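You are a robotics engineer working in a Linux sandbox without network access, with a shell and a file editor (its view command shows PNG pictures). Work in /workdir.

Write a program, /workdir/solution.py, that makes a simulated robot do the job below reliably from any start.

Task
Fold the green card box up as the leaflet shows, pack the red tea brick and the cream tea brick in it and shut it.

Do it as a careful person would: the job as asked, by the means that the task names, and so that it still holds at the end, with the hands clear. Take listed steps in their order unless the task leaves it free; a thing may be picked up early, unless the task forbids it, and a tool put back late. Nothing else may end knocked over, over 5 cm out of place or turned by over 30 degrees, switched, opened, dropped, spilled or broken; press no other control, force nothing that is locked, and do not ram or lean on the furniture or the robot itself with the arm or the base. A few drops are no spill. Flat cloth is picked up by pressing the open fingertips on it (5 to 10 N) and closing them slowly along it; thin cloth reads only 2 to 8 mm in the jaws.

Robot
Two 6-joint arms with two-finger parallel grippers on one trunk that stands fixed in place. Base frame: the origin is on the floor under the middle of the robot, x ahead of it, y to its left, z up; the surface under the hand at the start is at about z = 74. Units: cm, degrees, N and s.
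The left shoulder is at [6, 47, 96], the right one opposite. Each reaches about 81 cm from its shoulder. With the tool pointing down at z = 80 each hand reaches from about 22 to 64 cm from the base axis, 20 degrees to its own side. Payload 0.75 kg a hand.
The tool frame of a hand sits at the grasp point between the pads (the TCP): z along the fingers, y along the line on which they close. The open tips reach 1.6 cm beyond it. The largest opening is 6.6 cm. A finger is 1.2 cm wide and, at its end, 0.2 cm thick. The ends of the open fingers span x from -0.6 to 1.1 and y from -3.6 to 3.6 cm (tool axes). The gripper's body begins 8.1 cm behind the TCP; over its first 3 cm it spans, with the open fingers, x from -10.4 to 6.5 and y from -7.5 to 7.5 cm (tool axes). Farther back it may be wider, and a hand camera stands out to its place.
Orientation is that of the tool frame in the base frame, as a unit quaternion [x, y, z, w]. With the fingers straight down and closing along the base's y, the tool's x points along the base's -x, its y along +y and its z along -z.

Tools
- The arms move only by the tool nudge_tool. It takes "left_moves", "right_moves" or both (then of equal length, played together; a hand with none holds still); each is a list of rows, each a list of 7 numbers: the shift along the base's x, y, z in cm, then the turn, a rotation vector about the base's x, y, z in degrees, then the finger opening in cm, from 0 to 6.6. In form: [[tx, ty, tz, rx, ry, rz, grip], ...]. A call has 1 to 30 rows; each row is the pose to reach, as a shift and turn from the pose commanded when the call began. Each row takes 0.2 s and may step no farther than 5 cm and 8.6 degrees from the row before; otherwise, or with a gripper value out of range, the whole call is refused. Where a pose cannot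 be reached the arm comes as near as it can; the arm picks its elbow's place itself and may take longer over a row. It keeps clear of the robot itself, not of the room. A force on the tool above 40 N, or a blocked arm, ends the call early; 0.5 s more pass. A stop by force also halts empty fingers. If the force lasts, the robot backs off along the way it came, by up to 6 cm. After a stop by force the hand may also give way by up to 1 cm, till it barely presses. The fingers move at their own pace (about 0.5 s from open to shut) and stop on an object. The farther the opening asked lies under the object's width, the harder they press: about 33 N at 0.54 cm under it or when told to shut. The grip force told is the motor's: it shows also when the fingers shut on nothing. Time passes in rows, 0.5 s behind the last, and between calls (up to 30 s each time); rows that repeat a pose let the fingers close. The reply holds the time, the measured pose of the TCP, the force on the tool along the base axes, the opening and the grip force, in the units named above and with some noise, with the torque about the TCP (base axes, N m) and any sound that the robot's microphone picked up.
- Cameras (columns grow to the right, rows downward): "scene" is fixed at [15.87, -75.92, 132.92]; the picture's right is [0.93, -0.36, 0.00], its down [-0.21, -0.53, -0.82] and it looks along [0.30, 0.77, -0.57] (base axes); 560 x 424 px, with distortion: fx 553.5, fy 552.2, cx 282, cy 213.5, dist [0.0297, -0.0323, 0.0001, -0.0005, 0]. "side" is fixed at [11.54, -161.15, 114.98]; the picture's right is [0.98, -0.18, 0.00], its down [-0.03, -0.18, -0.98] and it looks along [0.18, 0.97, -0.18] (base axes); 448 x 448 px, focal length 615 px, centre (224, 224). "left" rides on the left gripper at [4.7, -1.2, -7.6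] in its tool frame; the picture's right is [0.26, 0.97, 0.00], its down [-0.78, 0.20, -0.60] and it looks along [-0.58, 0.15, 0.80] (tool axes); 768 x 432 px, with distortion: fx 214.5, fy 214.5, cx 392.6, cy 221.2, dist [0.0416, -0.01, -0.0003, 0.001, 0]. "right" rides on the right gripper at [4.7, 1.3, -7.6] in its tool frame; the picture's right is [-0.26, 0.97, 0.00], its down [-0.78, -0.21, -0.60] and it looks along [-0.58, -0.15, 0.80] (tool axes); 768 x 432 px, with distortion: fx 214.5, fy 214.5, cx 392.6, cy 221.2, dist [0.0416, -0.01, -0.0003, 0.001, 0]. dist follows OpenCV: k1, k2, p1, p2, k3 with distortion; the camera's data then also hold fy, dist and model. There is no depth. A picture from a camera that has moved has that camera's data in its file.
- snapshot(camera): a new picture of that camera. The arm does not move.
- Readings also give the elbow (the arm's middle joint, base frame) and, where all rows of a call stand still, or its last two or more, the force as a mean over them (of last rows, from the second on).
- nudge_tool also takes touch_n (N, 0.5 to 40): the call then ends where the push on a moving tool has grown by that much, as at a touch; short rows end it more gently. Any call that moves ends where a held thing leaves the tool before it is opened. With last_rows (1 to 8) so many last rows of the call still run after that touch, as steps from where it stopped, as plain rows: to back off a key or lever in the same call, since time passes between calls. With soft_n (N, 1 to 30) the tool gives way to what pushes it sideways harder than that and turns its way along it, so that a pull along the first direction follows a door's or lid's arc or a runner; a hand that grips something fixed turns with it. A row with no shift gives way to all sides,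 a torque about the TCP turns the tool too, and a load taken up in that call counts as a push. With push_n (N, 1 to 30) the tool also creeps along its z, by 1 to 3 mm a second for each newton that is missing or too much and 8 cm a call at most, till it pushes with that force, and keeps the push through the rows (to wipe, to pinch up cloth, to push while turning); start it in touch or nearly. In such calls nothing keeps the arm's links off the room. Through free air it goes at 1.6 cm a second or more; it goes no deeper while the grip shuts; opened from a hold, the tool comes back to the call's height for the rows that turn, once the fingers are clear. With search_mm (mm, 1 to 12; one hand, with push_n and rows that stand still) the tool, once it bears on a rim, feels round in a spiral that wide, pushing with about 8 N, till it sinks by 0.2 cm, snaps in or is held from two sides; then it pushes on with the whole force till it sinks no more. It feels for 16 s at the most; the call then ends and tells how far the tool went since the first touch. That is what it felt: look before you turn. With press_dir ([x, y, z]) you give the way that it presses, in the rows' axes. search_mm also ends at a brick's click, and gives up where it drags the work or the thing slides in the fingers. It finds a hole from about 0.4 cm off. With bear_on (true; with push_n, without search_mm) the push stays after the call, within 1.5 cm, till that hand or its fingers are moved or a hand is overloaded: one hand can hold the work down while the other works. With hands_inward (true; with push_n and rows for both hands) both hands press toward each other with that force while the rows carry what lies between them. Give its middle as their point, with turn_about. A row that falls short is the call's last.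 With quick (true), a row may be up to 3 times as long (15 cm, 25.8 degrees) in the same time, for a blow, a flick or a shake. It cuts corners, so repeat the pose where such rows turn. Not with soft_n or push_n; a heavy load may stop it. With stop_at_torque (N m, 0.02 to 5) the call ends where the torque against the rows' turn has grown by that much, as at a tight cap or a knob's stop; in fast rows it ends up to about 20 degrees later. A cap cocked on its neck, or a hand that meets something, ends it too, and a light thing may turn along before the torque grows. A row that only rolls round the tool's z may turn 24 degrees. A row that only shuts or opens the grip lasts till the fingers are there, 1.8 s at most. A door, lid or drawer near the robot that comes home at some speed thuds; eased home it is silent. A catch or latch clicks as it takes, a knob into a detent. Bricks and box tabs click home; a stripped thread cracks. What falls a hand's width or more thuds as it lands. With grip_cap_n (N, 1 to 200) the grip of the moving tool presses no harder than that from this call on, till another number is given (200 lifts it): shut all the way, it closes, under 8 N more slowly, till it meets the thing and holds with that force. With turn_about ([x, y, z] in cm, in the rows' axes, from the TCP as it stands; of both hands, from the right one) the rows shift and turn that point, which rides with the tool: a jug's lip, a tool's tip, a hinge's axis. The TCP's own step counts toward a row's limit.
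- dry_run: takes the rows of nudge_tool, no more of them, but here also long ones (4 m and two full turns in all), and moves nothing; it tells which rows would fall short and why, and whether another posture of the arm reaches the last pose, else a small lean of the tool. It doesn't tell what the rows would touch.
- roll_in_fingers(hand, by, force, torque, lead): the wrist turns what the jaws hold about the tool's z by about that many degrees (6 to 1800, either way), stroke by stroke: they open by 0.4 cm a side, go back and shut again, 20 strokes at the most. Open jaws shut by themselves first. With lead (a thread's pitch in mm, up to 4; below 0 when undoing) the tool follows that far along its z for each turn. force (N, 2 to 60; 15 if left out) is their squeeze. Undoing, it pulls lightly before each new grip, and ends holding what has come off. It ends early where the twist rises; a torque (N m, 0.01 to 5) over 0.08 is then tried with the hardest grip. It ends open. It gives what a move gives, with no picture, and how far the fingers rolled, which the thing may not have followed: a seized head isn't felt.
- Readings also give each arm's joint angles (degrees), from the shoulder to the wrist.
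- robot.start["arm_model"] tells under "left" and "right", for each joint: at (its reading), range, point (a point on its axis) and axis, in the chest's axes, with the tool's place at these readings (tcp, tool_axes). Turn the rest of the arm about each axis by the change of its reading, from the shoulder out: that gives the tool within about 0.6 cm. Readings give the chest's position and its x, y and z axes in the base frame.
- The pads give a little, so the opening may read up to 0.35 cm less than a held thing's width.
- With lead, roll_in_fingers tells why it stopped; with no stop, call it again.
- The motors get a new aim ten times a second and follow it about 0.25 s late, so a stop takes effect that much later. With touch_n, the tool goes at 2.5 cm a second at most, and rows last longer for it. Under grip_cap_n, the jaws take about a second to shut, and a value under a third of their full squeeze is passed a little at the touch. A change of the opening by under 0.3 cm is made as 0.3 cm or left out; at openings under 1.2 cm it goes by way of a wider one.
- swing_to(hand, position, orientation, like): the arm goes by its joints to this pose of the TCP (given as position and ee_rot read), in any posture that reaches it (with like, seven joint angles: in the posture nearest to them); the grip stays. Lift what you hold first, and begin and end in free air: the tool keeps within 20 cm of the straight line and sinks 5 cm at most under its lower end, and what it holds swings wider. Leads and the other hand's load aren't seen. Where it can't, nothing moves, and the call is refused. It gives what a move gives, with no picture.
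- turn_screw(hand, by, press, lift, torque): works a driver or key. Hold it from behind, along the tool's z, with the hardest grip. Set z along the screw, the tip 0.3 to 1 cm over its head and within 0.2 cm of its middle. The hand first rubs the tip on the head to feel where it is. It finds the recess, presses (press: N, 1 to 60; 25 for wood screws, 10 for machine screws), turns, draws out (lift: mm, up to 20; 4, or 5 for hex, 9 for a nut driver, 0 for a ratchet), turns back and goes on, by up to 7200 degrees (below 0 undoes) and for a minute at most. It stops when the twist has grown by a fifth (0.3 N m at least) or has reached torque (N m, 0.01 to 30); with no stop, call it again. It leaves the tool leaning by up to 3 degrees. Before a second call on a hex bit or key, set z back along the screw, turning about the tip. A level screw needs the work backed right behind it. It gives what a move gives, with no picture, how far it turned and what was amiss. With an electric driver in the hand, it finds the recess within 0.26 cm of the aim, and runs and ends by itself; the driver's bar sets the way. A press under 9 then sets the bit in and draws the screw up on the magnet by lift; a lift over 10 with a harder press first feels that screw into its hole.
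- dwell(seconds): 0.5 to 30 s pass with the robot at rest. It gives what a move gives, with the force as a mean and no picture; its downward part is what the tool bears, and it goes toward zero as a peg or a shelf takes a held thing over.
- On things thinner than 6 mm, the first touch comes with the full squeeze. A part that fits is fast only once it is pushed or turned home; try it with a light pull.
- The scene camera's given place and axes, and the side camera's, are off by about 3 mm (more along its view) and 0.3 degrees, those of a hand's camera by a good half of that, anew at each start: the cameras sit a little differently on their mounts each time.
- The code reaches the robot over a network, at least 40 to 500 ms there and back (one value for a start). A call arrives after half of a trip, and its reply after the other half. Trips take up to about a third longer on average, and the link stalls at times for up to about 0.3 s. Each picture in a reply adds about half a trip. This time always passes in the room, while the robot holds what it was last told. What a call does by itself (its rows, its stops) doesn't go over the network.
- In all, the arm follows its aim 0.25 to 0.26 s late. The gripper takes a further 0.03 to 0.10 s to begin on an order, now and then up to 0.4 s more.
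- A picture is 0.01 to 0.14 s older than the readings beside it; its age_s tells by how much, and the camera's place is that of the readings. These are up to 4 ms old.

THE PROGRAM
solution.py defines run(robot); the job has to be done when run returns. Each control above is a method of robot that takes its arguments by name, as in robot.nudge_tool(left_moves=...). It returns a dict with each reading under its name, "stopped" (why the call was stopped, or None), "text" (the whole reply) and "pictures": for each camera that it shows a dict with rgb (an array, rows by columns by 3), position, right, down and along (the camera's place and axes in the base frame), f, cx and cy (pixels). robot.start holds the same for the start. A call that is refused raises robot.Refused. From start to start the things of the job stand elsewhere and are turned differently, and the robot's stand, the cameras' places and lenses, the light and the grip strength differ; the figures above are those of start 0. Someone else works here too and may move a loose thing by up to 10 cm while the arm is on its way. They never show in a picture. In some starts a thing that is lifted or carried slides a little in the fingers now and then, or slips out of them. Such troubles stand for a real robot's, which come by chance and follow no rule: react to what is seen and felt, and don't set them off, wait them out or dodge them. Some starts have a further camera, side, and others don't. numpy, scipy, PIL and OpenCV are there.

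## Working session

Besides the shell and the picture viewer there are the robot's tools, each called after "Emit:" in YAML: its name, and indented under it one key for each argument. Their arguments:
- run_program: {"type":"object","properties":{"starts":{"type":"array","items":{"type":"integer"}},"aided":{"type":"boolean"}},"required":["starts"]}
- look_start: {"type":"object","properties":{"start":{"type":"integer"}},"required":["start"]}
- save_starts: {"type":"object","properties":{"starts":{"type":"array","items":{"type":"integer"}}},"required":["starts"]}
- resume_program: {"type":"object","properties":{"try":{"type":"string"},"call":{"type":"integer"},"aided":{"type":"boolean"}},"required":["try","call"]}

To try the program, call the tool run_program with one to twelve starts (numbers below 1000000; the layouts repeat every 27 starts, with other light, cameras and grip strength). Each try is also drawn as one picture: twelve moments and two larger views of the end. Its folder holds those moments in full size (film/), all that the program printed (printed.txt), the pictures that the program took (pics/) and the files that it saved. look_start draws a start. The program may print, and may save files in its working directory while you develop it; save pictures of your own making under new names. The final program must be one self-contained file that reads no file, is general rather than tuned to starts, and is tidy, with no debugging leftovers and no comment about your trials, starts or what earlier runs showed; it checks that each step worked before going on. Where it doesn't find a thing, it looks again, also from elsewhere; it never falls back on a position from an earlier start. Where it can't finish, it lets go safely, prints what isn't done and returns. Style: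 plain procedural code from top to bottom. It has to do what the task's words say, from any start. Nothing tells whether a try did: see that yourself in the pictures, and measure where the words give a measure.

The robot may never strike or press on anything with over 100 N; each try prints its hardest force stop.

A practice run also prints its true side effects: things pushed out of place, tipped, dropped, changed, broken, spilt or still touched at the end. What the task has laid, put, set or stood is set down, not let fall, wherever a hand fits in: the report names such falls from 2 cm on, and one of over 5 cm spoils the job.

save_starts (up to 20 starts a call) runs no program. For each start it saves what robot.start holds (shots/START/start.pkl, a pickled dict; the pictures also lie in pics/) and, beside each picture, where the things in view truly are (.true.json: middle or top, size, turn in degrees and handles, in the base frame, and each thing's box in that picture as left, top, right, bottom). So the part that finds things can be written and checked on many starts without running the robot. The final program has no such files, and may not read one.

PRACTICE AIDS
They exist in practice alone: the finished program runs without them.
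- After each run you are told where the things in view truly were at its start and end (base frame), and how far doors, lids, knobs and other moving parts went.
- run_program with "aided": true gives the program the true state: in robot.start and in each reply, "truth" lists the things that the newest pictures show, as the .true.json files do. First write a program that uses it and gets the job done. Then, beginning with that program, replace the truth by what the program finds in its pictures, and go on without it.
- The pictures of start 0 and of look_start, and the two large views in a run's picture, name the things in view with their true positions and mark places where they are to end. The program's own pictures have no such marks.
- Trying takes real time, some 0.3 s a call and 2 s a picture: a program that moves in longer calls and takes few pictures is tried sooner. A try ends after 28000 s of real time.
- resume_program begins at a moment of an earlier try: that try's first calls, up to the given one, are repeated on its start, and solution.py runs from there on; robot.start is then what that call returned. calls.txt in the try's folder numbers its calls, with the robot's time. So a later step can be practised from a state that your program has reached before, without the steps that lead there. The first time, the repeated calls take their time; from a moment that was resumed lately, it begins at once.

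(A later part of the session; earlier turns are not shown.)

```bash
cd /workdir; wc -l src/*.py dev/*.py; cat src/10_base.py src/20_arm.py
```

```text
   64 src/10_base.py
  194 src/20_arm.py
   90 src/30_box.py
  184 src/40_see.py
   49 src/50_moves.py
   82 src/60_fold.py
   39 dev/calib1.py
   16 dev/calib2.py
   36 dev/calib3.py
   22 dev/cam.py
   30 dev/fric.py
   57 dev/geom.py
   69 dev/h.py
   91 dev/lib.py
   17 dev/maps.py
   28 dev/rec.py
   23 dev/show.py
   31 dev/stiff.py
    5 dev/sub.py
   12 dev/t1.py
   15 dev/t2.py
   13 dev/t3.py
  111 dev/vis.py
 1278 total
"""Folds the green card box as the leaflet shows, packs the two tea bricks and shuts it.

Lengths are in cm, angles in degrees, forces in N.  Places on the box are given as (u, v, h):
u toward its front wall, v along that wall, h above the table.
"""
import re

import cv2
import numpy as np
from scipy.spatial.transform import Rotation

TABLE = 74.0
HANDS = ('left', 'right')
EX, EY, EZ = np.eye(3)
RAD = np.pi / 180

# What is known: box pose and crease angles, each arm's joint offsets, each camera's mounting error.
BOX = slice(0, 17)
OFFSET = {'left': slice(17, 23), 'right': slice(23, 29)}
MOUNT = {name: slice(29 + 6 * k, 35 + 6 * k) for k, name in enumerate(('left', 'right', 'scene', 'side'))}
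X = np.zeros(53)
COV = np.zeros((53, 53))
NOW = {}
ARM = {hand: {} for hand in HANDS}


class GiveUp(Exception):
    """A step that could not be done."""


# ---------------------------------------------------------------- geometry

def unit(v):
    return np.asarray(v, float) / np.linalg.norm(v)


def turn(vector):
    return cv2.Rodrigues(np.asarray(vector, float) * RAD)[0]


def turn_of(M):
    return Rotation.from_matrix(M).as_rotvec() / RAD


def wrap(angle):
    return (angle + 180) % 360 - 180


def heading(angle):
    return np.array([np.cos(angle * RAD), np.sin(angle * RAD), 0.0])


def axes(along, jaws):
    """Tool axes with the fingers along one direction, closing as near as can be along the other."""
    z = unit(along)
    y = unit(jaws - z * (jaws @ z))
    return np.column_stack([np.cross(y, z), y, z])


def leaning(azimuth, tilt, roll=0):
    """Fingers tilted from straight down toward an azimuth; at roll 0 the camera is on the low side."""
    return turn(EZ * azimuth) @ turn(-EY * tilt) @ np.diag([-1.0, 1, -1]) @ turn(EZ * roll)


# ---------------------------------------------------------------- the arms

UPPER_ARM, FOREARM, HAND, ELBOW_SET = 30.59, 30.0, 20.0, 11.31
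STIFFNESS = np.array([90, 310, 280, 75, 105, 23]) * RAD   # N m a degree
FRICTION = np.array([0.17, 0.75, 0.48, 0.08, 0.08, 0.25])  # degrees that a joint trails its command
JOINT_LOW = np.array([-170, -95, 20, -150, 12, -168])
JOINT_HIGH = np.array([170, 64, 160, 150, 120, 168])
WRIST_TO_TOOL = np.array([[0, 0, 1.0], [0, 1, 0], [-1, 0, 0]])


def joints(hand, p, M):
    """Joint angles for a tool pose; beyond reach they are those of the stretched arm."""
    w = p - HAND * M[:, 2] - ARM[hand]['shoulder']
    out, far = np.hypot(w[0], w[1]), min(np.linalg.norm(w), UPPER_ARM + FOREARM - 1e-3)
    waist = np.arctan2(w[1], w[0]) / RAD
    rise = np.arctan2(w[2], out) + np.arccos((UPPER_ARM ** 2 + far ** 2 - FOREARM ** 2) / (2 * UPPER_ARM * far))
    pitch = np.arctan2(w[2] - UPPER_ARM * np.sin(rise), out - UPPER_ARM * np.cos(rise)) / RAD
    shoulder = 90 - rise / RAD - ELBOW_SET
    N = (turn(EZ * waist) @ turn(-EY * pitch)).T @ M @ WRIST_TO_TOOL.T
    wrist = np.array([np.arctan2(N[1, 0], -N[2, 0]), np.arccos(np.clip(N[0, 0], -1, 1)), np.arctan2(N[0, 1], N[0, 2])])
    return np.r_[waist, shoulder, 90 - pitch - shoulder, wrist / RAD]


def chain(hand, q):
    """Tool pose, and each joint's axis and a point on it."""
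    shoulder = ARM[hand]['shoulder']
    A = turn(EZ * q[0])
    elbow = shoulder + UPPER_ARM * (A @ turn(EY * (q[1] + ELBOW_SET)))[:, 2]
    B = A @ turn(EY * (q[1] + q[2] - 90)) @ turn(EX * q[3])
    wrist = elbow + FOREARM * B[:, 0]
    M = B @ turn(EY * q[4]) @ turn(EX * q[5]) @ WRIST_TO_TOOL
    return (wrist + HAND * M[:, 2], M, np.array([EZ, A[:, 1], A[:, 1], B[:, 0], B[:, 1], M[:, 2]]),
            np.array([shoulder, shoulder, elbow, wrist, wrist, wrist]))


def margin(hand, p, M):
    """Degrees left to the nearest joint limit."""
    q = joints(hand, p, M)
    return min((q - JOINT_LOW).min(), (JOINT_HIGH - q).min())


def give(hand, q, force):
    """How far the joints yield when the pushing spot of the tool pushes with a force."""
    p, M, axis, point = chain(hand, q)
    return np.cross(axis, p + M @ ARM[hand]['spot'] - point) @ force / 100 / STIFFNESS


def sag(hand, q):
    _, M, _, point = chain(hand, q)
    out = (point[[2, 3]] - point[0]) @ heading(q[0])
    hand_out = out[1] + 10 * M[:, 2] @ heading(q[0])
    return np.array([0, 0.018 * out[0] + 0.015 * hand_out, 0.018 * (hand_out - out[0]), 0, 0, 0])


def read_joints(hand):
    reply = NOW['reply']
    return joints(hand, np.array(reply[hand + '_position']), Rotation.from_quat(reply[hand + '_ee_rot']).as_matrix())


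def tool(hand):
    """Where the tool truly is."""
    return chain(hand, read_joints(hand) + X[OFFSET[hand]])[:2]


def opening(hand):
    return NOW['reply'][hand + '_grip_width']


def forget_command(hand):
    """Takes up the pose where the arm stands as the one aimed at."""
    q = read_joints(hand)
    ARM[hand].update(aim=q, slack=np.zeros(6), trim=np.zeros(6), push=np.zeros(3),
                     command=chain(hand, q - sag(hand, q))[:2])


def command_for(hand, q, push, steer=True):
    """The pose to command so that the arm, with its sag and friction, comes to q and pushes as asked."""
    arm = ARM[hand]
    load = give(hand, q, push)
    if steer:
        step = q - arm['aim'] + load - give(hand, q, arm['push'])
        arm['slack'] = np.clip(arm['slack'] + step / 0.06, -1, 1)
    arm['aim'], arm['push'] = q, push
    return chain(hand, q + load + arm['trim'] + FRICTION * arm['slack'] - sag(hand, q))[:2]


def send(hand, poses, carrying=False, **options):
    """Plays a list of (place, axes, opening). False if a force ended it, or the loss of what is carried."""
    arm = ARM[hand]
    while poses:
        p0, M0 = arm['command']
        rows = [[float(value) for value in (*(p - p0), *turn_of(M @ M0.T), np.clip(grip, 0, 6.6))]
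                for p, M, grip in poses[:30]]
        reply = NOW['reply'] = NOW['robot'].nudge_tool(**{hand + '_moves': rows}, **options)
        p, M, arm['grip'] = poses[len(rows) - 1]
        arm['command'] = p, M
        lost = re.search(r'row (\d+).*left the tool', reply['stopped'] or '')
        if lost and not carrying:
            arm['command'] = chain(hand, read_joints(hand))[:2]
            poses = poses[min(int(lost[1]), len(poses) - 1):]
            poses = between((*arm['command'], poses[0][2]), poses[0], 4.8, 8.4) + poses[1:]
        elif reply['stopped']:
            forget_command(hand)
            return False
        else:
            poses = poses[30:]
    return True


def between(a, b, pace, spin):
    """Evenly spaced (place, axes, opening) from just after a up to b."""
    rotation = turn_of(b[1] @ a[1].T)
    count = int(np.ceil(max(np.linalg.norm(b[0] - a[0]) / pace, np.linalg.norm(rotation) / spin, 1)))
    return [(a[0] + (b[0] - a[0]) * f, turn(rotation * f) @ a[1], a[2] + (b[2] - a[2]) * f)
            for f in np.arange(1, count + 1) / count]


def aimed(hand):
    """The true pose and the opening that were last aimed at."""
    return (*chain(hand, ARM[hand]['aim'] + X[OFFSET[hand]])[:2], ARM[hand]['grip'])


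def run_joints(hand, path, push=None, rest=1, **options):
    """Runs along a list of (true joint angles, opening) while the push goes over to the new one."""
    arm = ARM[hand]
    old, new = arm['push'], arm['push'] if push is None else np.asarray(push, float)
    poses = [(*arm['command'], arm['grip'])]
    for k, (q, grip) in enumerate(path):
        force = old + (new - old) * (k + 1) / len(path)
        poses += between(poses[-1], (*command_for(hand, q - X[OFFSET[hand]], force), grip), 4.8, 8.4)
    return send(hand, poses[1:] + poses[-1:] * rest, **options)


def follow(hand, way, pace=1.5, spin=5.0, **options):
    """Runs in straight lines through true (place, axes, opening); None keeps the one before."""
    poses = [aimed(hand)]
    for stop in way:
        stop = [old if new is None else new for old, new in zip(poses[-1], stop)]
        poses += between(poses[-1], stop, pace, spin)
    return run_joints(hand, [(joints(hand, p, M), grip) for p, M, grip in poses[1:]], **options)


def go(hand, p=None, M=None, grip=None, **options):
    return follow(hand, [(p, M, grip)], **options)


def shift(hand, by, **options):
    return go(hand, aimed(hand)[0] + by, **options)


def learn(hand, free=None, limit=2.5):
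    """Notes by how much the arm misses its aim, except along a direction in which it is held back."""
    arm = ARM[hand]
    p, M = chain(hand, arm['aim'])[:2]
    miss = p - np.array(NOW['reply'][hand + '_position'])
    if free is not None:
        held = free * (miss @ free)
        arm['aim'], miss = joints(hand, p - held, M), miss - held
    error = wrap(arm['aim'] - read_joints(hand))
    arm['trim'] = np.clip(arm['trim'] + error, -limit, limit)
    arm['slack'] = np.clip(arm['slack'] + np.sign(error) * np.maximum(np.abs(error) - 0.04, 0) / 0.05, -1, 1)
    return np.linalg.norm(miss)


def settle(hand, within=0.1, tries=4, free=None):
    """Corrects the command until the tool stands where it was aimed."""
    for _ in range(tries):
        miss = aimed(hand)[0] - tool(hand)[0]
        if np.linalg.norm(miss - (0 if free is None else free * (miss @ free))) < within:
            break
        learn(hand, free)
        go(hand)


def swing(hand, p, M, grip=None):
    """Goes by the joints, which is for free air."""
    start, goal = ARM[hand]['aim'] + X[OFFSET[hand]], joints(hand, p, M)
    count = int(np.ceil((np.abs(goal - start) / [3, 3, 4, 7, 7, 8]).max() + 1e-6))
    grip = ARM[hand]['grip'] if grip is None else grip
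    return run_joints(hand, [(start + (goal - start) * f, grip) for f in np.arange(1, count + 1) / count])


def begin(robot):
    start = robot.start
    NOW.update(robot=robot, reply=start)
    for hand in HANDS:
        ARM[hand].update(shoulder=np.array(start['chest position']) + start['arm_model'][hand]['point'][1], grip=6.6,
                         spot=np.zeros(3))
        forget_command(hand)
    X[:] = 0
    COV[:] = np.diag(np.r_[np.ones(17), [0.7, 0.6, 0.7, 1.5, 1.0, 1.8] * 2,
                           ([0.17] * 3 + [0.18] * 3) * 2, ([0.4] * 3 + [0.3] * 3) * 2] ** 2)
```

```bash
cd /workdir; cat src/30_box.py src/50_moves.py src/60_fold.py dev/h.py; cat solution.py
```

```text
# ---------------------------------------------------------------- the box

CARD = 0.27


def both_sides(half):
    return half + [(u, -v) for u, v in reversed(half)]


# name: panel it hangs on, a point of its crease, the crease's axis, its outline on the flat blank
PANELS = {
    'base': (None, None, None, both_sides([(-6.9, 7.68), (6.92, 7.68)])),
    'front': ('base', (6.92, 0), (0, -1), both_sides([(6.92, 7.7), (11.02, 7.7)])),
    'top': ('front', (11.02, 0), (0, -1), both_sides([(11.02, 7.7), (11.3, 7.7), (11.3, 7.35), (11.7, 7.35)])),
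    'inner': ('top', (11.7, 0), (0, -1),
              both_sides([(11.7, 7.35), (15.75, 7.1), (15.75, 5.9), (16.05, 5.8), (16.05, 2.6), (15.75, 2.5)])),
    'back': ('base', (-6.9, 0), (0, 1), both_sides([(-11.01, 7.65), (-6.9, 7.65)])),
    'lid': ('back', (-11.01, 0), (0, 1), both_sides([(-23.8, 7.25), (-11.01, 7.25)])),
    'flap': ('lid', (-23.8, 0), (0, 1), both_sides([(-27.0, 5.55), (-23.8, 6.7)]))}
SIGN = {'+': 1, '-': -1}
for tag, sign in SIGN.items():
    for name, parent, crease, axis, outline in (
            ('side', 'base', (0, 7.65), (sign, 0), [(-6.57, 7.65), (-6.57, 11.8), (6.57, 11.8), (6.57, 7.65)]),
            ('front ear', 'side' + tag, (6.57, 7.65), (0, -1),
             [(6.57, 8.0), (6.57, 11.6), (10.2, 11.6), (12.05, 10.55), (12.05, 8.0)]),
            ('back ear', 'side' + tag, (-6.57, 7.65), (0, 1),
             [(-11.32, 7.95), (-11.32, 10.55), (-9.3, 11.6), (-6.57, 11.6), (-6.57, 7.95)]),
            ('wing', 'lid', (-11.01, 7.2), (sign, 0),
             [(-23.0, 7.2), (-21.75, 10.55), (-15.1, 10.55), (-13.8, 9.9), (-12.7, 9.1), (-11.9, 8.27), (-11.45, 7.2)])):
        PANELS[name + tag] = (parent, (crease[0], sign * crease[1]), axis, [(u, sign * v) for u, v in outline][::sign])
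NAMES = list(PANELS)
ANGLE = {name: 2 + k for k, name in enumerate(NAMES) if k}
SLOTS = [[(6.27, sign * 2.4), (6.67, sign * 2.4), (6.67, sign * 6.0), (6.27, sign * 6.0)][::sign] for sign in (1, -1)]


def panel_frames(state):
    """For each panel the turn and shift that take (u, v, 0) of the flat blank to its place."""
    turns, shifts = [turn(EZ * state[2])], [np.array([state[0], state[1], TABLE + CARD / 2])]
    for name in NAMES[1:]:
        parent, crease, axis, _ = PANELS[name]
        k, crease = NAMES.index(parent), np.array([*crease, 0.0])
        fold = turn(np.array([*axis, 0.0]) * state[ANGLE[name]])
        shifts.append(shifts[k] + turns[k] @ (crease - fold @ crease))
        turns.append(turns[k] @ fold)
    return np.array(turns), np.array(shifts)


def at(u, v, h):
    """A place given from the middle of the box's base."""
    return np.array([X[0], X[1], TABLE]) + toward(u, v, h)


def toward(u, v, h):
    return turn(EZ * X[2]) @ np.array([u, v, h], float)


def inside(outline, points):
    a = np.array(outline)
    b = np.roll(a, -1, 0)
    x, y = points[:, :1], points[:, 1:2]
    rise = np.where(b[:, 1] == a[:, 1], 1e-9, b[:, 1] - a[:, 1])
    crossed = ((a[:, 1] > y) != (b[:, 1] > y)) & (x < a[:, 0] + (y - a[:, 1]) * (b[:, 0] - a[:, 0]) / rise)
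    return crossed.sum(1) % 2 == 1


def cut_edges(step=0.4):
    """Points along the cut edges: panel, (u, v) and the direction out of the card."""
    rows = []
    for k, name in enumerate(NAMES):
        joined = [PANELS[other][3] for other in NAMES if PANELS[other][0] == name or PANELS[name][0] == other]
        for outline in [PANELS[name][3]] + (SLOTS if k == 0 else []):
            for a, b in zip(np.array(outline), np.roll(outline, -1, 0)):
                length = np.linalg.norm(b - a)
                out = np.array([a[1] - b[1], b[0] - a[0]]) / length
                for f in (np.arange(int(length / step)) + 0.5) / max(int(length / step), 1):
                    point = a + (b - a) * f
                    if not any(inside(other, (point + 0.08 * out)[None])[0] for other in joined):
                        rows.append([k, *point, *out])
    rows = np.array(rows)
    return rows[:, 0].astype(int), rows[:, 1:3], rows[:, 3:]


def hangs_on(name, other):
    return name is not None and (name == other or hangs_on(PANELS[name][0], other))


EDGE_PANEL, EDGE_POINT, EDGE_OUT = cut_edges()
MOVED_BY = np.array([[hangs_on(name, other) for other in NAMES[1:]] for name in NAMES])


# ---------------------------------------------------------------- simple moves

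TIP = np.array([0.35, 0.0, 1.74])  # the fingers' ends in tool axes, when shut
EYE = np.array([4.7, 0.0, -7.6])
SIGHT = np.array([-0.58, 0.0, 0.81])
SAFE = TABLE + 14


def tip_of(side, grip):
    """The end of one finger's inner face, in tool axes."""
    return TIP + EY * side * grip / 2


def own_way(hand, p):
    """The azimuth from a hand's shoulder to a place."""
    d = p - ARM[hand]['shoulder']
    return np.arctan2(d[1], d[0]) / RAD


def rise(hand, height=SAFE):
    """Draws the hand up, and back toward its shoulder as far as its reach asks."""
    p, M, _ = aimed(hand)
    if p[2] < height:
        goal = np.array([p[0], p[1], height])
        while joints(hand, goal, M)[2] < JOINT_LOW[2]:
            goal = goal - heading(own_way(hand, goal)) * 0.5
        go(hand, goal, push=(0, 0, 0), pace=2.5)


def park(hand):
    rise(hand)
    side = 1 if hand == 'left' else -1
    p = np.array([30, 30 * side, TABLE + 24])
    swing(hand, p, leaning(own_way(hand, p), 0), 6.6)


def look_at(hand, target, distance, skew=0, roll=0, tilt=0):
    """Brings a hand's camera over a place, leaning as far as its reach asks, and takes a picture."""
    while tilt < 60:
        M = leaning(own_way(hand, target) + skew, tilt, roll)
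        p = target - M @ (EYE + SIGHT * distance)
        p[2] = max(p[2], TABLE + 8)
        if margin(hand, p, M) > 3:
            break
        tilt += 3
    swing(hand, p, M, 6.6)
    return take(hand)


# ---------------------------------------------------------------- folding panels that lie on the table

# panel: the middle of its crease, the way out to its edge, its width
STRIPS = {'flap': ((-23.8, 0), (-1, 0), 3.2)}
for tag, sign in SIGN.items():
    STRIPS['side' + tag] = ((0, sign * 7.65), (0, sign), 4.15)
    STRIPS['wing' + tag] = ((-18.4, sign * 7.2), (0, sign), 3.35)


def ray(angle):
    return np.array([np.cos(angle * RAD), np.sin(angle * RAD)])


def straddle(name, flip, inside, lean, grip, lift=0.0):
    """Tool pose with one fingertip on the card inside a crease and the other, leaning up from it, outside."""
    (u, v), out, _ = STRIPS[name]
    out = toward(*out, 0)
    M = axes(out * np.sin(lean * RAD) - EZ * np.cos(lean * RAD), flip * (out * np.cos(lean * RAD) + EZ * np.sin(lean * RAD)))
    return at(u, v, CARD + lift + 0.2 * max(np.sin(lean * RAD), 0)) - out * inside - M @ tip_of(-flip, grip), M, grip


def span(name, inside, lean, angle):
    """The opening at which the outer finger holds the panel at an angle."""
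    to_crease = np.array([inside, -CARD / 2 - 0.2 * max(np.sin(lean * RAD), 0)])
    if angle > lean + 85:
        return (CARD / 2 + to_crease @ ray(angle - 90)) / (ray(lean) @ ray(angle - 90))
    edge = to_crease + STRIPS[name][2] * ray(angle) + CARD / 2 * ray(angle - 90)
    return edge @ ray(lean) - 0.087 * edge @ ray(lean + 90)


def best_flip(hand, poses_for):
    """Of the two ways round that the jaws can be, the one that keeps farthest from the joints' limits."""
    return max((1, -1), key=lambda flip: min(margin(hand, p, M) for p, M, *_ in poses_for(flip)))


def stroke(hand, name, flip, goal, dip):
    """One stroke: the inner fingertip holds the card down while the outer one takes the panel's edge up."""
    width, rest = STRIPS[name][2], X[ANGLE[name]]
    if rest < 55:
        inside = 0.3 * width if rest < 5 else min(0.55 * width, 5.9 - width * np.cos(rest * RAD))
        low = -np.arcsin((CARD + dip if rest < 5 else 0.1) / (inside + width)) / RAD
        leans = np.linspace(low, low + 23 if rest < 5 else 46, 12)
        sine = np.sin((rest - low) * RAD) + inside / width * (np.sin(leans * RAD) - np.sin(low * RAD))
        angles = np.minimum(leans + np.arcsin(np.minimum(sine, 0.95)) / RAD, goal)
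        squeeze, cap = 0.6, 12
    else:
        inside = min(width + 0.2, 6.0 - width * np.cos(rest * RAD))
        angles = np.linspace(rest, goal, 18)
        tips = [0.8 * width * ray(angle) + [inside, 0] for angle in angles]
        leans = np.minimum([np.arctan2(y, x) / RAD for x, y in tips], (angles - rest) * 45 / max(125 - rest, 20))
        leans, squeeze, cap = np.minimum(leans, 48), 0.0, 20
    spans = [span(name, inside, lean, angle) for lean, angle in zip(leans, angles)]
    wide = min(spans[0] + (0.4 if rest < 5 else 0.7), 6.6)
    ARM[hand]['spot'] = tip_of(-flip, 0 if rest < 5 else wide)
    go(hand, *straddle(name, flip, inside, leans[0], wide, width * np.sin(rest * RAD) + 0.8), pace=2.0)
    go(hand, *straddle(name, flip, inside, leans[0], wide, 0.4))
    settle(hand, 0.1 if rest < 5 else 0.2)
    go(hand, *straddle(name, flip, inside, leans[0], wide, dip if rest < 5 else 0), push=-EZ * (6 if rest < 5 else 12))
    ARM[hand]['spot'] = tip_of(-flip, spans[0] * 0.6)
    p, M, _ = straddle(name, flip, inside, leans[0], spans[0], dip if rest < 5 else 0)
    go(hand, p, M, spans[0] - squeeze, push=-EZ * 14, grip_cap_n=cap, rest=3)
    caught = opening(hand)
    way = [straddle(name, flip, inside, lean, grip) for lean, grip in zip(leans[1:], spans[1:])]
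    follow(hand, [(p, M, grip - squeeze) for p, M, grip in way], rest=10 if rest >= 55 else 4)
    note(hand, f'stroke {name} rest {rest:.0f} a {inside:.1f} span {spans[0]:.2f}->{spans[-1]:.2f} got {caught}->{opening(hand)} want {angles[-1]:.0f}', name)
    ARM[hand]['spot'] = tip_of(-flip, 4)
    follow(hand, [straddle(name, flip, inside, leans[-1], grip) for grip in np.linspace(spans[-1], 6.6, 5)[1:]],
           push=-EZ * 7, grip_cap_n=200, rest=0)
    follow(hand, [straddle(name, flip, inside, leans[-1], 6.6, 0.5)], push=(0, 0, 0), rest=0)
    follow(hand, [straddle(name, flip, inside, leans[-1], 6.6, 5.5), straddle(name, flip, 3.0, 0, 6.6, 6)], pace=2.0, spin=7)


def fold_strip(hand, name, goal, enough):
    """Bends a panel up to an angle, so that it springs back to no less than enough."""
    flip = best_flip(hand, lambda flip: [straddle(name, flip, 2, lean, 6) for lean in (0, 25, 48)])
    swing(hand, *straddle(name, flip, 3.0, 0, 6.6, 6))
    for attempt in range(10):
        look(hand)
        if X[ANGLE[name]] >= enough:
            return
        stroke(hand, name, flip, goal, (0.08, 0.14, 0.04)[attempt % 3])
    raise GiveUp(f'the {name} is not folded')
"""dev harness: loads src/*.py into one namespace"""
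import sys,glob,pickle,time; sys.path.insert(0,'/workdir/dev')
for _f in sorted(glob.glob('/workdir/src/*.py')): exec(compile(open(_f).read(),_f,'exec'))
from rec import Rec,read,unpack,pack
import lib
np.set_printoptions(precision=2,suppress=True,linewidth=200)
TN={'front':'front wall','top':'wall top','inner':'inner wall','back':'back wall','lid':'lid','flap':'lid flap'}
for m,w in (('+','right'),('-','left')): TN.update({'side'+m:w+' side','front ear'+m:w+' front ear','back ear'+m:w+' back ear','wing'+m:w+' lid wing'})
SHORT={n:n.replace('front ear','fe').replace('back ear','be').replace('side','s').replace('wing','w') for n in NAMES}
def true_state(truth,x=None):
    """box state from truth (nan where not listed)"""
    th=lib.tstate(truth); s=np.full(17,np.nan)
    for n,t in TN.items():
        if t in th: s[ANGLE[n]]=th[t]['now']
    P=[(PANELS[n][1],th[TN[n]]['pivot']) for n in ('front','back','side+','side-') if TN[n] in th]
    if '' in th: P.append(((0,0),th['']['centre']))
    if len(P)>=2:
        a=np.array([complex(*p[0]) for p in P]); b=np.array([complex(*p[1][:2]) for p in P])
        r=((b-b.mean())*(a-a.mean()).conj()).sum(); r/=abs(r); c=b.mean()-r*a.mean(); s[:3]=c.real,c.imag,np.degrees(np.angle(r))
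    return s,(th['']['tilt'],th['']['centre'][2]) if '' in th else None
def fmt(s): return f"({s[0]:.2f},{s[1]:.2f},{s[2]:.1f}) "+' '.join(f"{SHORT[n]}={s[ANGLE[n]]:.0f}" for n in NAMES[1:] if abs(s[ANGLE[n]])>=1.5)
def peek(tag='',cams=('scene',),use=False):
    s=np.full(17,np.nan); t=None
    for c in cams:
        r=NOW['robot'].snapshot(camera=c); s1,t1=true_state(r['truth']); s=np.where(np.isnan(s),s1,s); t=t or t1
    print(f"#{NOW['robot'].n} {tag} TRUE",fmt(s),'' if t is None or (t[0]==0 and t[1]<74.25) else f'tilt {t}')
    if use: X[:17]=np.where(np.isnan(s),X[:17],s)
    return s
def local(p): return turn(EZ*X[2]).T@(p-at(0,0,0))
def tell(h,tag=''):
    p,M=tool(h); a=aimed(h); B=turn(EZ*X[2]).T; r=NOW['reply']
    print(f"#{NOW['robot'].n} {tag} {h[0]} tcp {local(p)} miss {B@(p-a[0])} rot {(B@turn_of(M@a[1].T)).round(1)} F {(B@r[h+'_ft_force']).round(0)} g {r[h+'_grip_width']} {r[h+'_finger_force']}",r['stopped'] or '')
def draw(view,state,sc=1):
    im=cv2.resize(np.ascontiguousarray(view['rgb'][:,:,::-1]),None,fx=sc,fy=sc,interpolation=cv2.INTER_CUBIC); m=cv2.resize(view['hidden'],None,fx=sc,fy=sc)
    im[(m>0)&(cv2.erode(m,np.ones((3,3),'u1'))==0)]=(255,128,0)
    for p in (edges_in_view(view,state)[1]+0.5)*sc-0.5: cv2.circle(im,(int(p[0]*16),int(p[1]*16)),16,(0,0,255),-1,cv2.LINE_AA,4)
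    return im
import copy
def snap_state(): return copy.deepcopy((X,COV,ARM,{k:(pack(v) if k=='reply' else v) for k,v in NOW.items() if k not in ('robot','view','views')}))
def set_state(st):
    X[:],COV[:]=st[:2]
    for h in HANDS: ARM[h].clear(); ARM[h].update(copy.deepcopy(st[2][h]))
    NOW.update(copy.deepcopy(st[3]))
def mark(name):
    n=NOW['robot'].n; print(f'== mark {name} call {n}')
    with open('marks.pkl','ab') as f: pickle.dump((name,n,snap_state()),f)
def restore(robot,run,name):
    _,n,st=[m for m in read(run,'marks.pkl') if m[0]==name][-1]
    set_state(st); NOW['robot']=Rec(robot,n)
_send=send
def send(*a,**k):
    r=_send(*a,**k)
    with open('marks.pkl','ab') as f: pickle.dump((NOW['robot'].n,NOW['robot'].n,snap_state()),f)
    return r
def ang(name,cam='left'):
    r=NOW['robot'].snapshot(camera=cam); s=true_state(r['truth'])[0]; X[:17]=np.where(np.isnan(s),X[:17],s); return s[ANGLE[name]]
def look(hand):
    peek('look',(hand,),use=True)
def note(hand,text,name=None):
    if name:
        r=NOW['robot'].snapshot(camera=hand); text+=f" is {true_state(r['truth'])[0][ANGLE[name]]:.0f}"
    print(f"#{NOW['robot'].n}",text)
def calibrate():
    s=true_state(NOW['robot'].start['truth'])[0]
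    X[:17]=np.nan_to_num(s); COV[:17,:17]=np.diag(np.r_[.03,.03,.1,[.05]*14]**2)
    for h,o in (('right','left'),('left','right')):
        park(o)
        for u,d,skew,roll,tilt in ((0,20,0,0,0),(4,19,-25,80,20),(-4,19,25,-80,20)):
            update(look_at(h,at(u,0,0),d,skew,roll,tilt))
import sys; sys.path.insert(0,'/workdir/dev')
from h import *
def run(robot):
    restore(robot,19,'cal'); h='left'
    for name,goal,enough in (('side-',150,79),('side+',150,79),('wing-',155,82),('wing+',155,82),('flap',170,95)):
        try: fold_strip(h,name,goal,enough)
        except GiveUp as e: print(e)
        mark(name); rise(h)
```

```bash
cd /workdir; head -60 runs/027_start20/printed.txt | cut -c1-220
```

```text
#19 look TRUE (40.94,8.62,-76.3)  
#26 stroke side- rest 0 a 1.2 span 5.39->5.21 got 4.95->4.72 want 30 is 0
#30 look TRUE (41.34,8.60,-76.3)  
#40 stroke side- rest 0 a 1.2 span 5.39->5.21 got 4.8->4.64 want 30 is 0
#44 look TRUE (41.86,8.60,-76.3)  
#54 stroke side- rest 0 a 1.2 span 5.40->5.21 got 4.95->4.52 want 30 is 0
#58 look TRUE (42.10,8.60,-76.1)  
#66 stroke side- rest 0 a 1.2 span 5.39->5.21 got 4.91->4.45 want 30 is 0
#70 look TRUE (42.48,8.62,-76.1)  
#78 stroke side- rest 0 a 1.2 span 5.39->5.20 got 4.8->4.6 want 30 is 0
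#82 look TRUE (43.20,8.64,-75.4)  
#90 stroke side- rest 0 a 1.2 span 5.40->5.21 got 4.95->4.68 want 30 is 1
#94 look TRUE (43.42,8.58,-75.3)  
#104 stroke side- rest 1 a 1.2 span 5.39->5.20 got 4.88->4.72 want 30 is 2
#108 look TRUE (43.70,8.60,-75.7) s-=2 
#118 stroke side- rest 2 a 1.2 span 5.37->5.16 got 4.8->4.64 want 32 is 2
#122 look TRUE (44.50,8.60,-74.9) s-=2 
#130 stroke side- rest 2 a 1.2 span 5.38->5.18 got 5.03->4.88 want 32 is 31
#134 look TRUE (44.70,8.44,-75.1) s-=11 
#142 stroke side- rest 11 a 1.8 span 5.86->4.61 got 5.77->3.86 want 78 is 32
the side- is not folded
== mark side- call 145
#148 look TRUE (46.16,8.66,-74.4) s-=32 
#158 stroke side+ rest 0 a 1.2 span 5.39->5.21 got 4.8->4.76 want 30 is 0
#162 look TRUE (45.80,8.56,-74.7) s-=32 
#172 stroke side+ rest 0 a 1.2 span 5.39->5.21 got 4.8->4.49 want 30 is 0
#176 look TRUE (46.00,8.10,-74.9) s-=32 
#186 stroke side+ rest 0 a 1.2 span 5.40->5.21 got 4.95->4.64 want 30 is 0
#190 look TRUE (45.78,7.94,-75.2) s-=32 
#200 stroke side+ rest 0 a 1.2 span 5.39->5.21 got 4.76->4.76 want 30 is 0
#204 look TRUE (45.60,7.80,-75.7) s-=32 
#214 stroke side+ rest 0 a 1.2 span 5.39->5.21 got 4.8->4.49 want 30 is 0
#218 look TRUE (45.60,7.80,-75.7) s-=32 
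#228 stroke side+ rest 0 a 1.2 span 5.40->5.21 got 4.8->4.8 want 30 is 0
#232 look TRUE (45.60,7.80,-75.7) s-=32 
#242 stroke side+ rest 0 a 1.2 span 5.39->5.21 got 4.91->4.6 want 30 is 0
#246 look TRUE (45.60,7.80,-75.7) s-=32 
#256 stroke side+ rest 0 a 1.2 span 5.39->5.21 got 4.8->4.8 want 30 is 0
#260 look TRUE (45.60,7.80,-75.7) s-=32 
#270 stroke side+ rest 0 a 1.2 span 5.40->5.21 got 4.8->4.8 want 30 is 0
#274 look TRUE (45.60,7.80,-75.7) s-=32 
#284 stroke side+ rest 0 a 1.2 span 5.39->5.21 got 4.91->4.6 want 30 is 0
the side+ is not folded
== mark side+ call 287
#290 look TRUE (45.60,7.80,-75.7) s-=32 
#300 stroke wing- rest 0 a 1.0 span 4.36->4.20 got 3.9->3.63 want 30 is 0
#304 look TRUE (45.60,7.80,-75.7) s-=32 
#314 stroke wing- rest 0 a 1.0 span 4.35->4.19 got 3.94->3.63 want 30 is 0
#318 look TRUE (45.60,7.80,-75.7) s-=32 
#328 stroke wing- rest 0 a 1.0 span 4.36->4.20 got 3.9->3.59 want 30 is 0
#332 look TRUE (45.60,7.80,-75.7) s-=32 
#342 stroke wing- rest 0 a 1.0 span 4.36->4.20 got 3.74->3.74 want 30 is 0
#346 look TRUE (45.60,7.80,-75.7) s-=32 
#356 stroke wing- rest 0 a 1.0 span 4.35->4.19 got 3.86->3.59 want 30 is 0
#360 look TRUE (45.60,7.80,-75.7) s-=32 
#370 stroke wing- rest 0 a 1.0 span 4.36->4.20 got 3.74->3.74 want 30 is 0
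#374 look TRUE (45.60,7.80,-75.7) s-=32 
#384 stroke wing- rest 0 a 1.0 span 4.36->4.20 got 3.71->3.71 want 30 is 0
#388 look TRUE (45.60,7.80,-75.7) s-=32 
#398 stroke wing- rest 0 a 1.0 span 4.35->4.19 got 3.78->3.78 want 30 is 0
```

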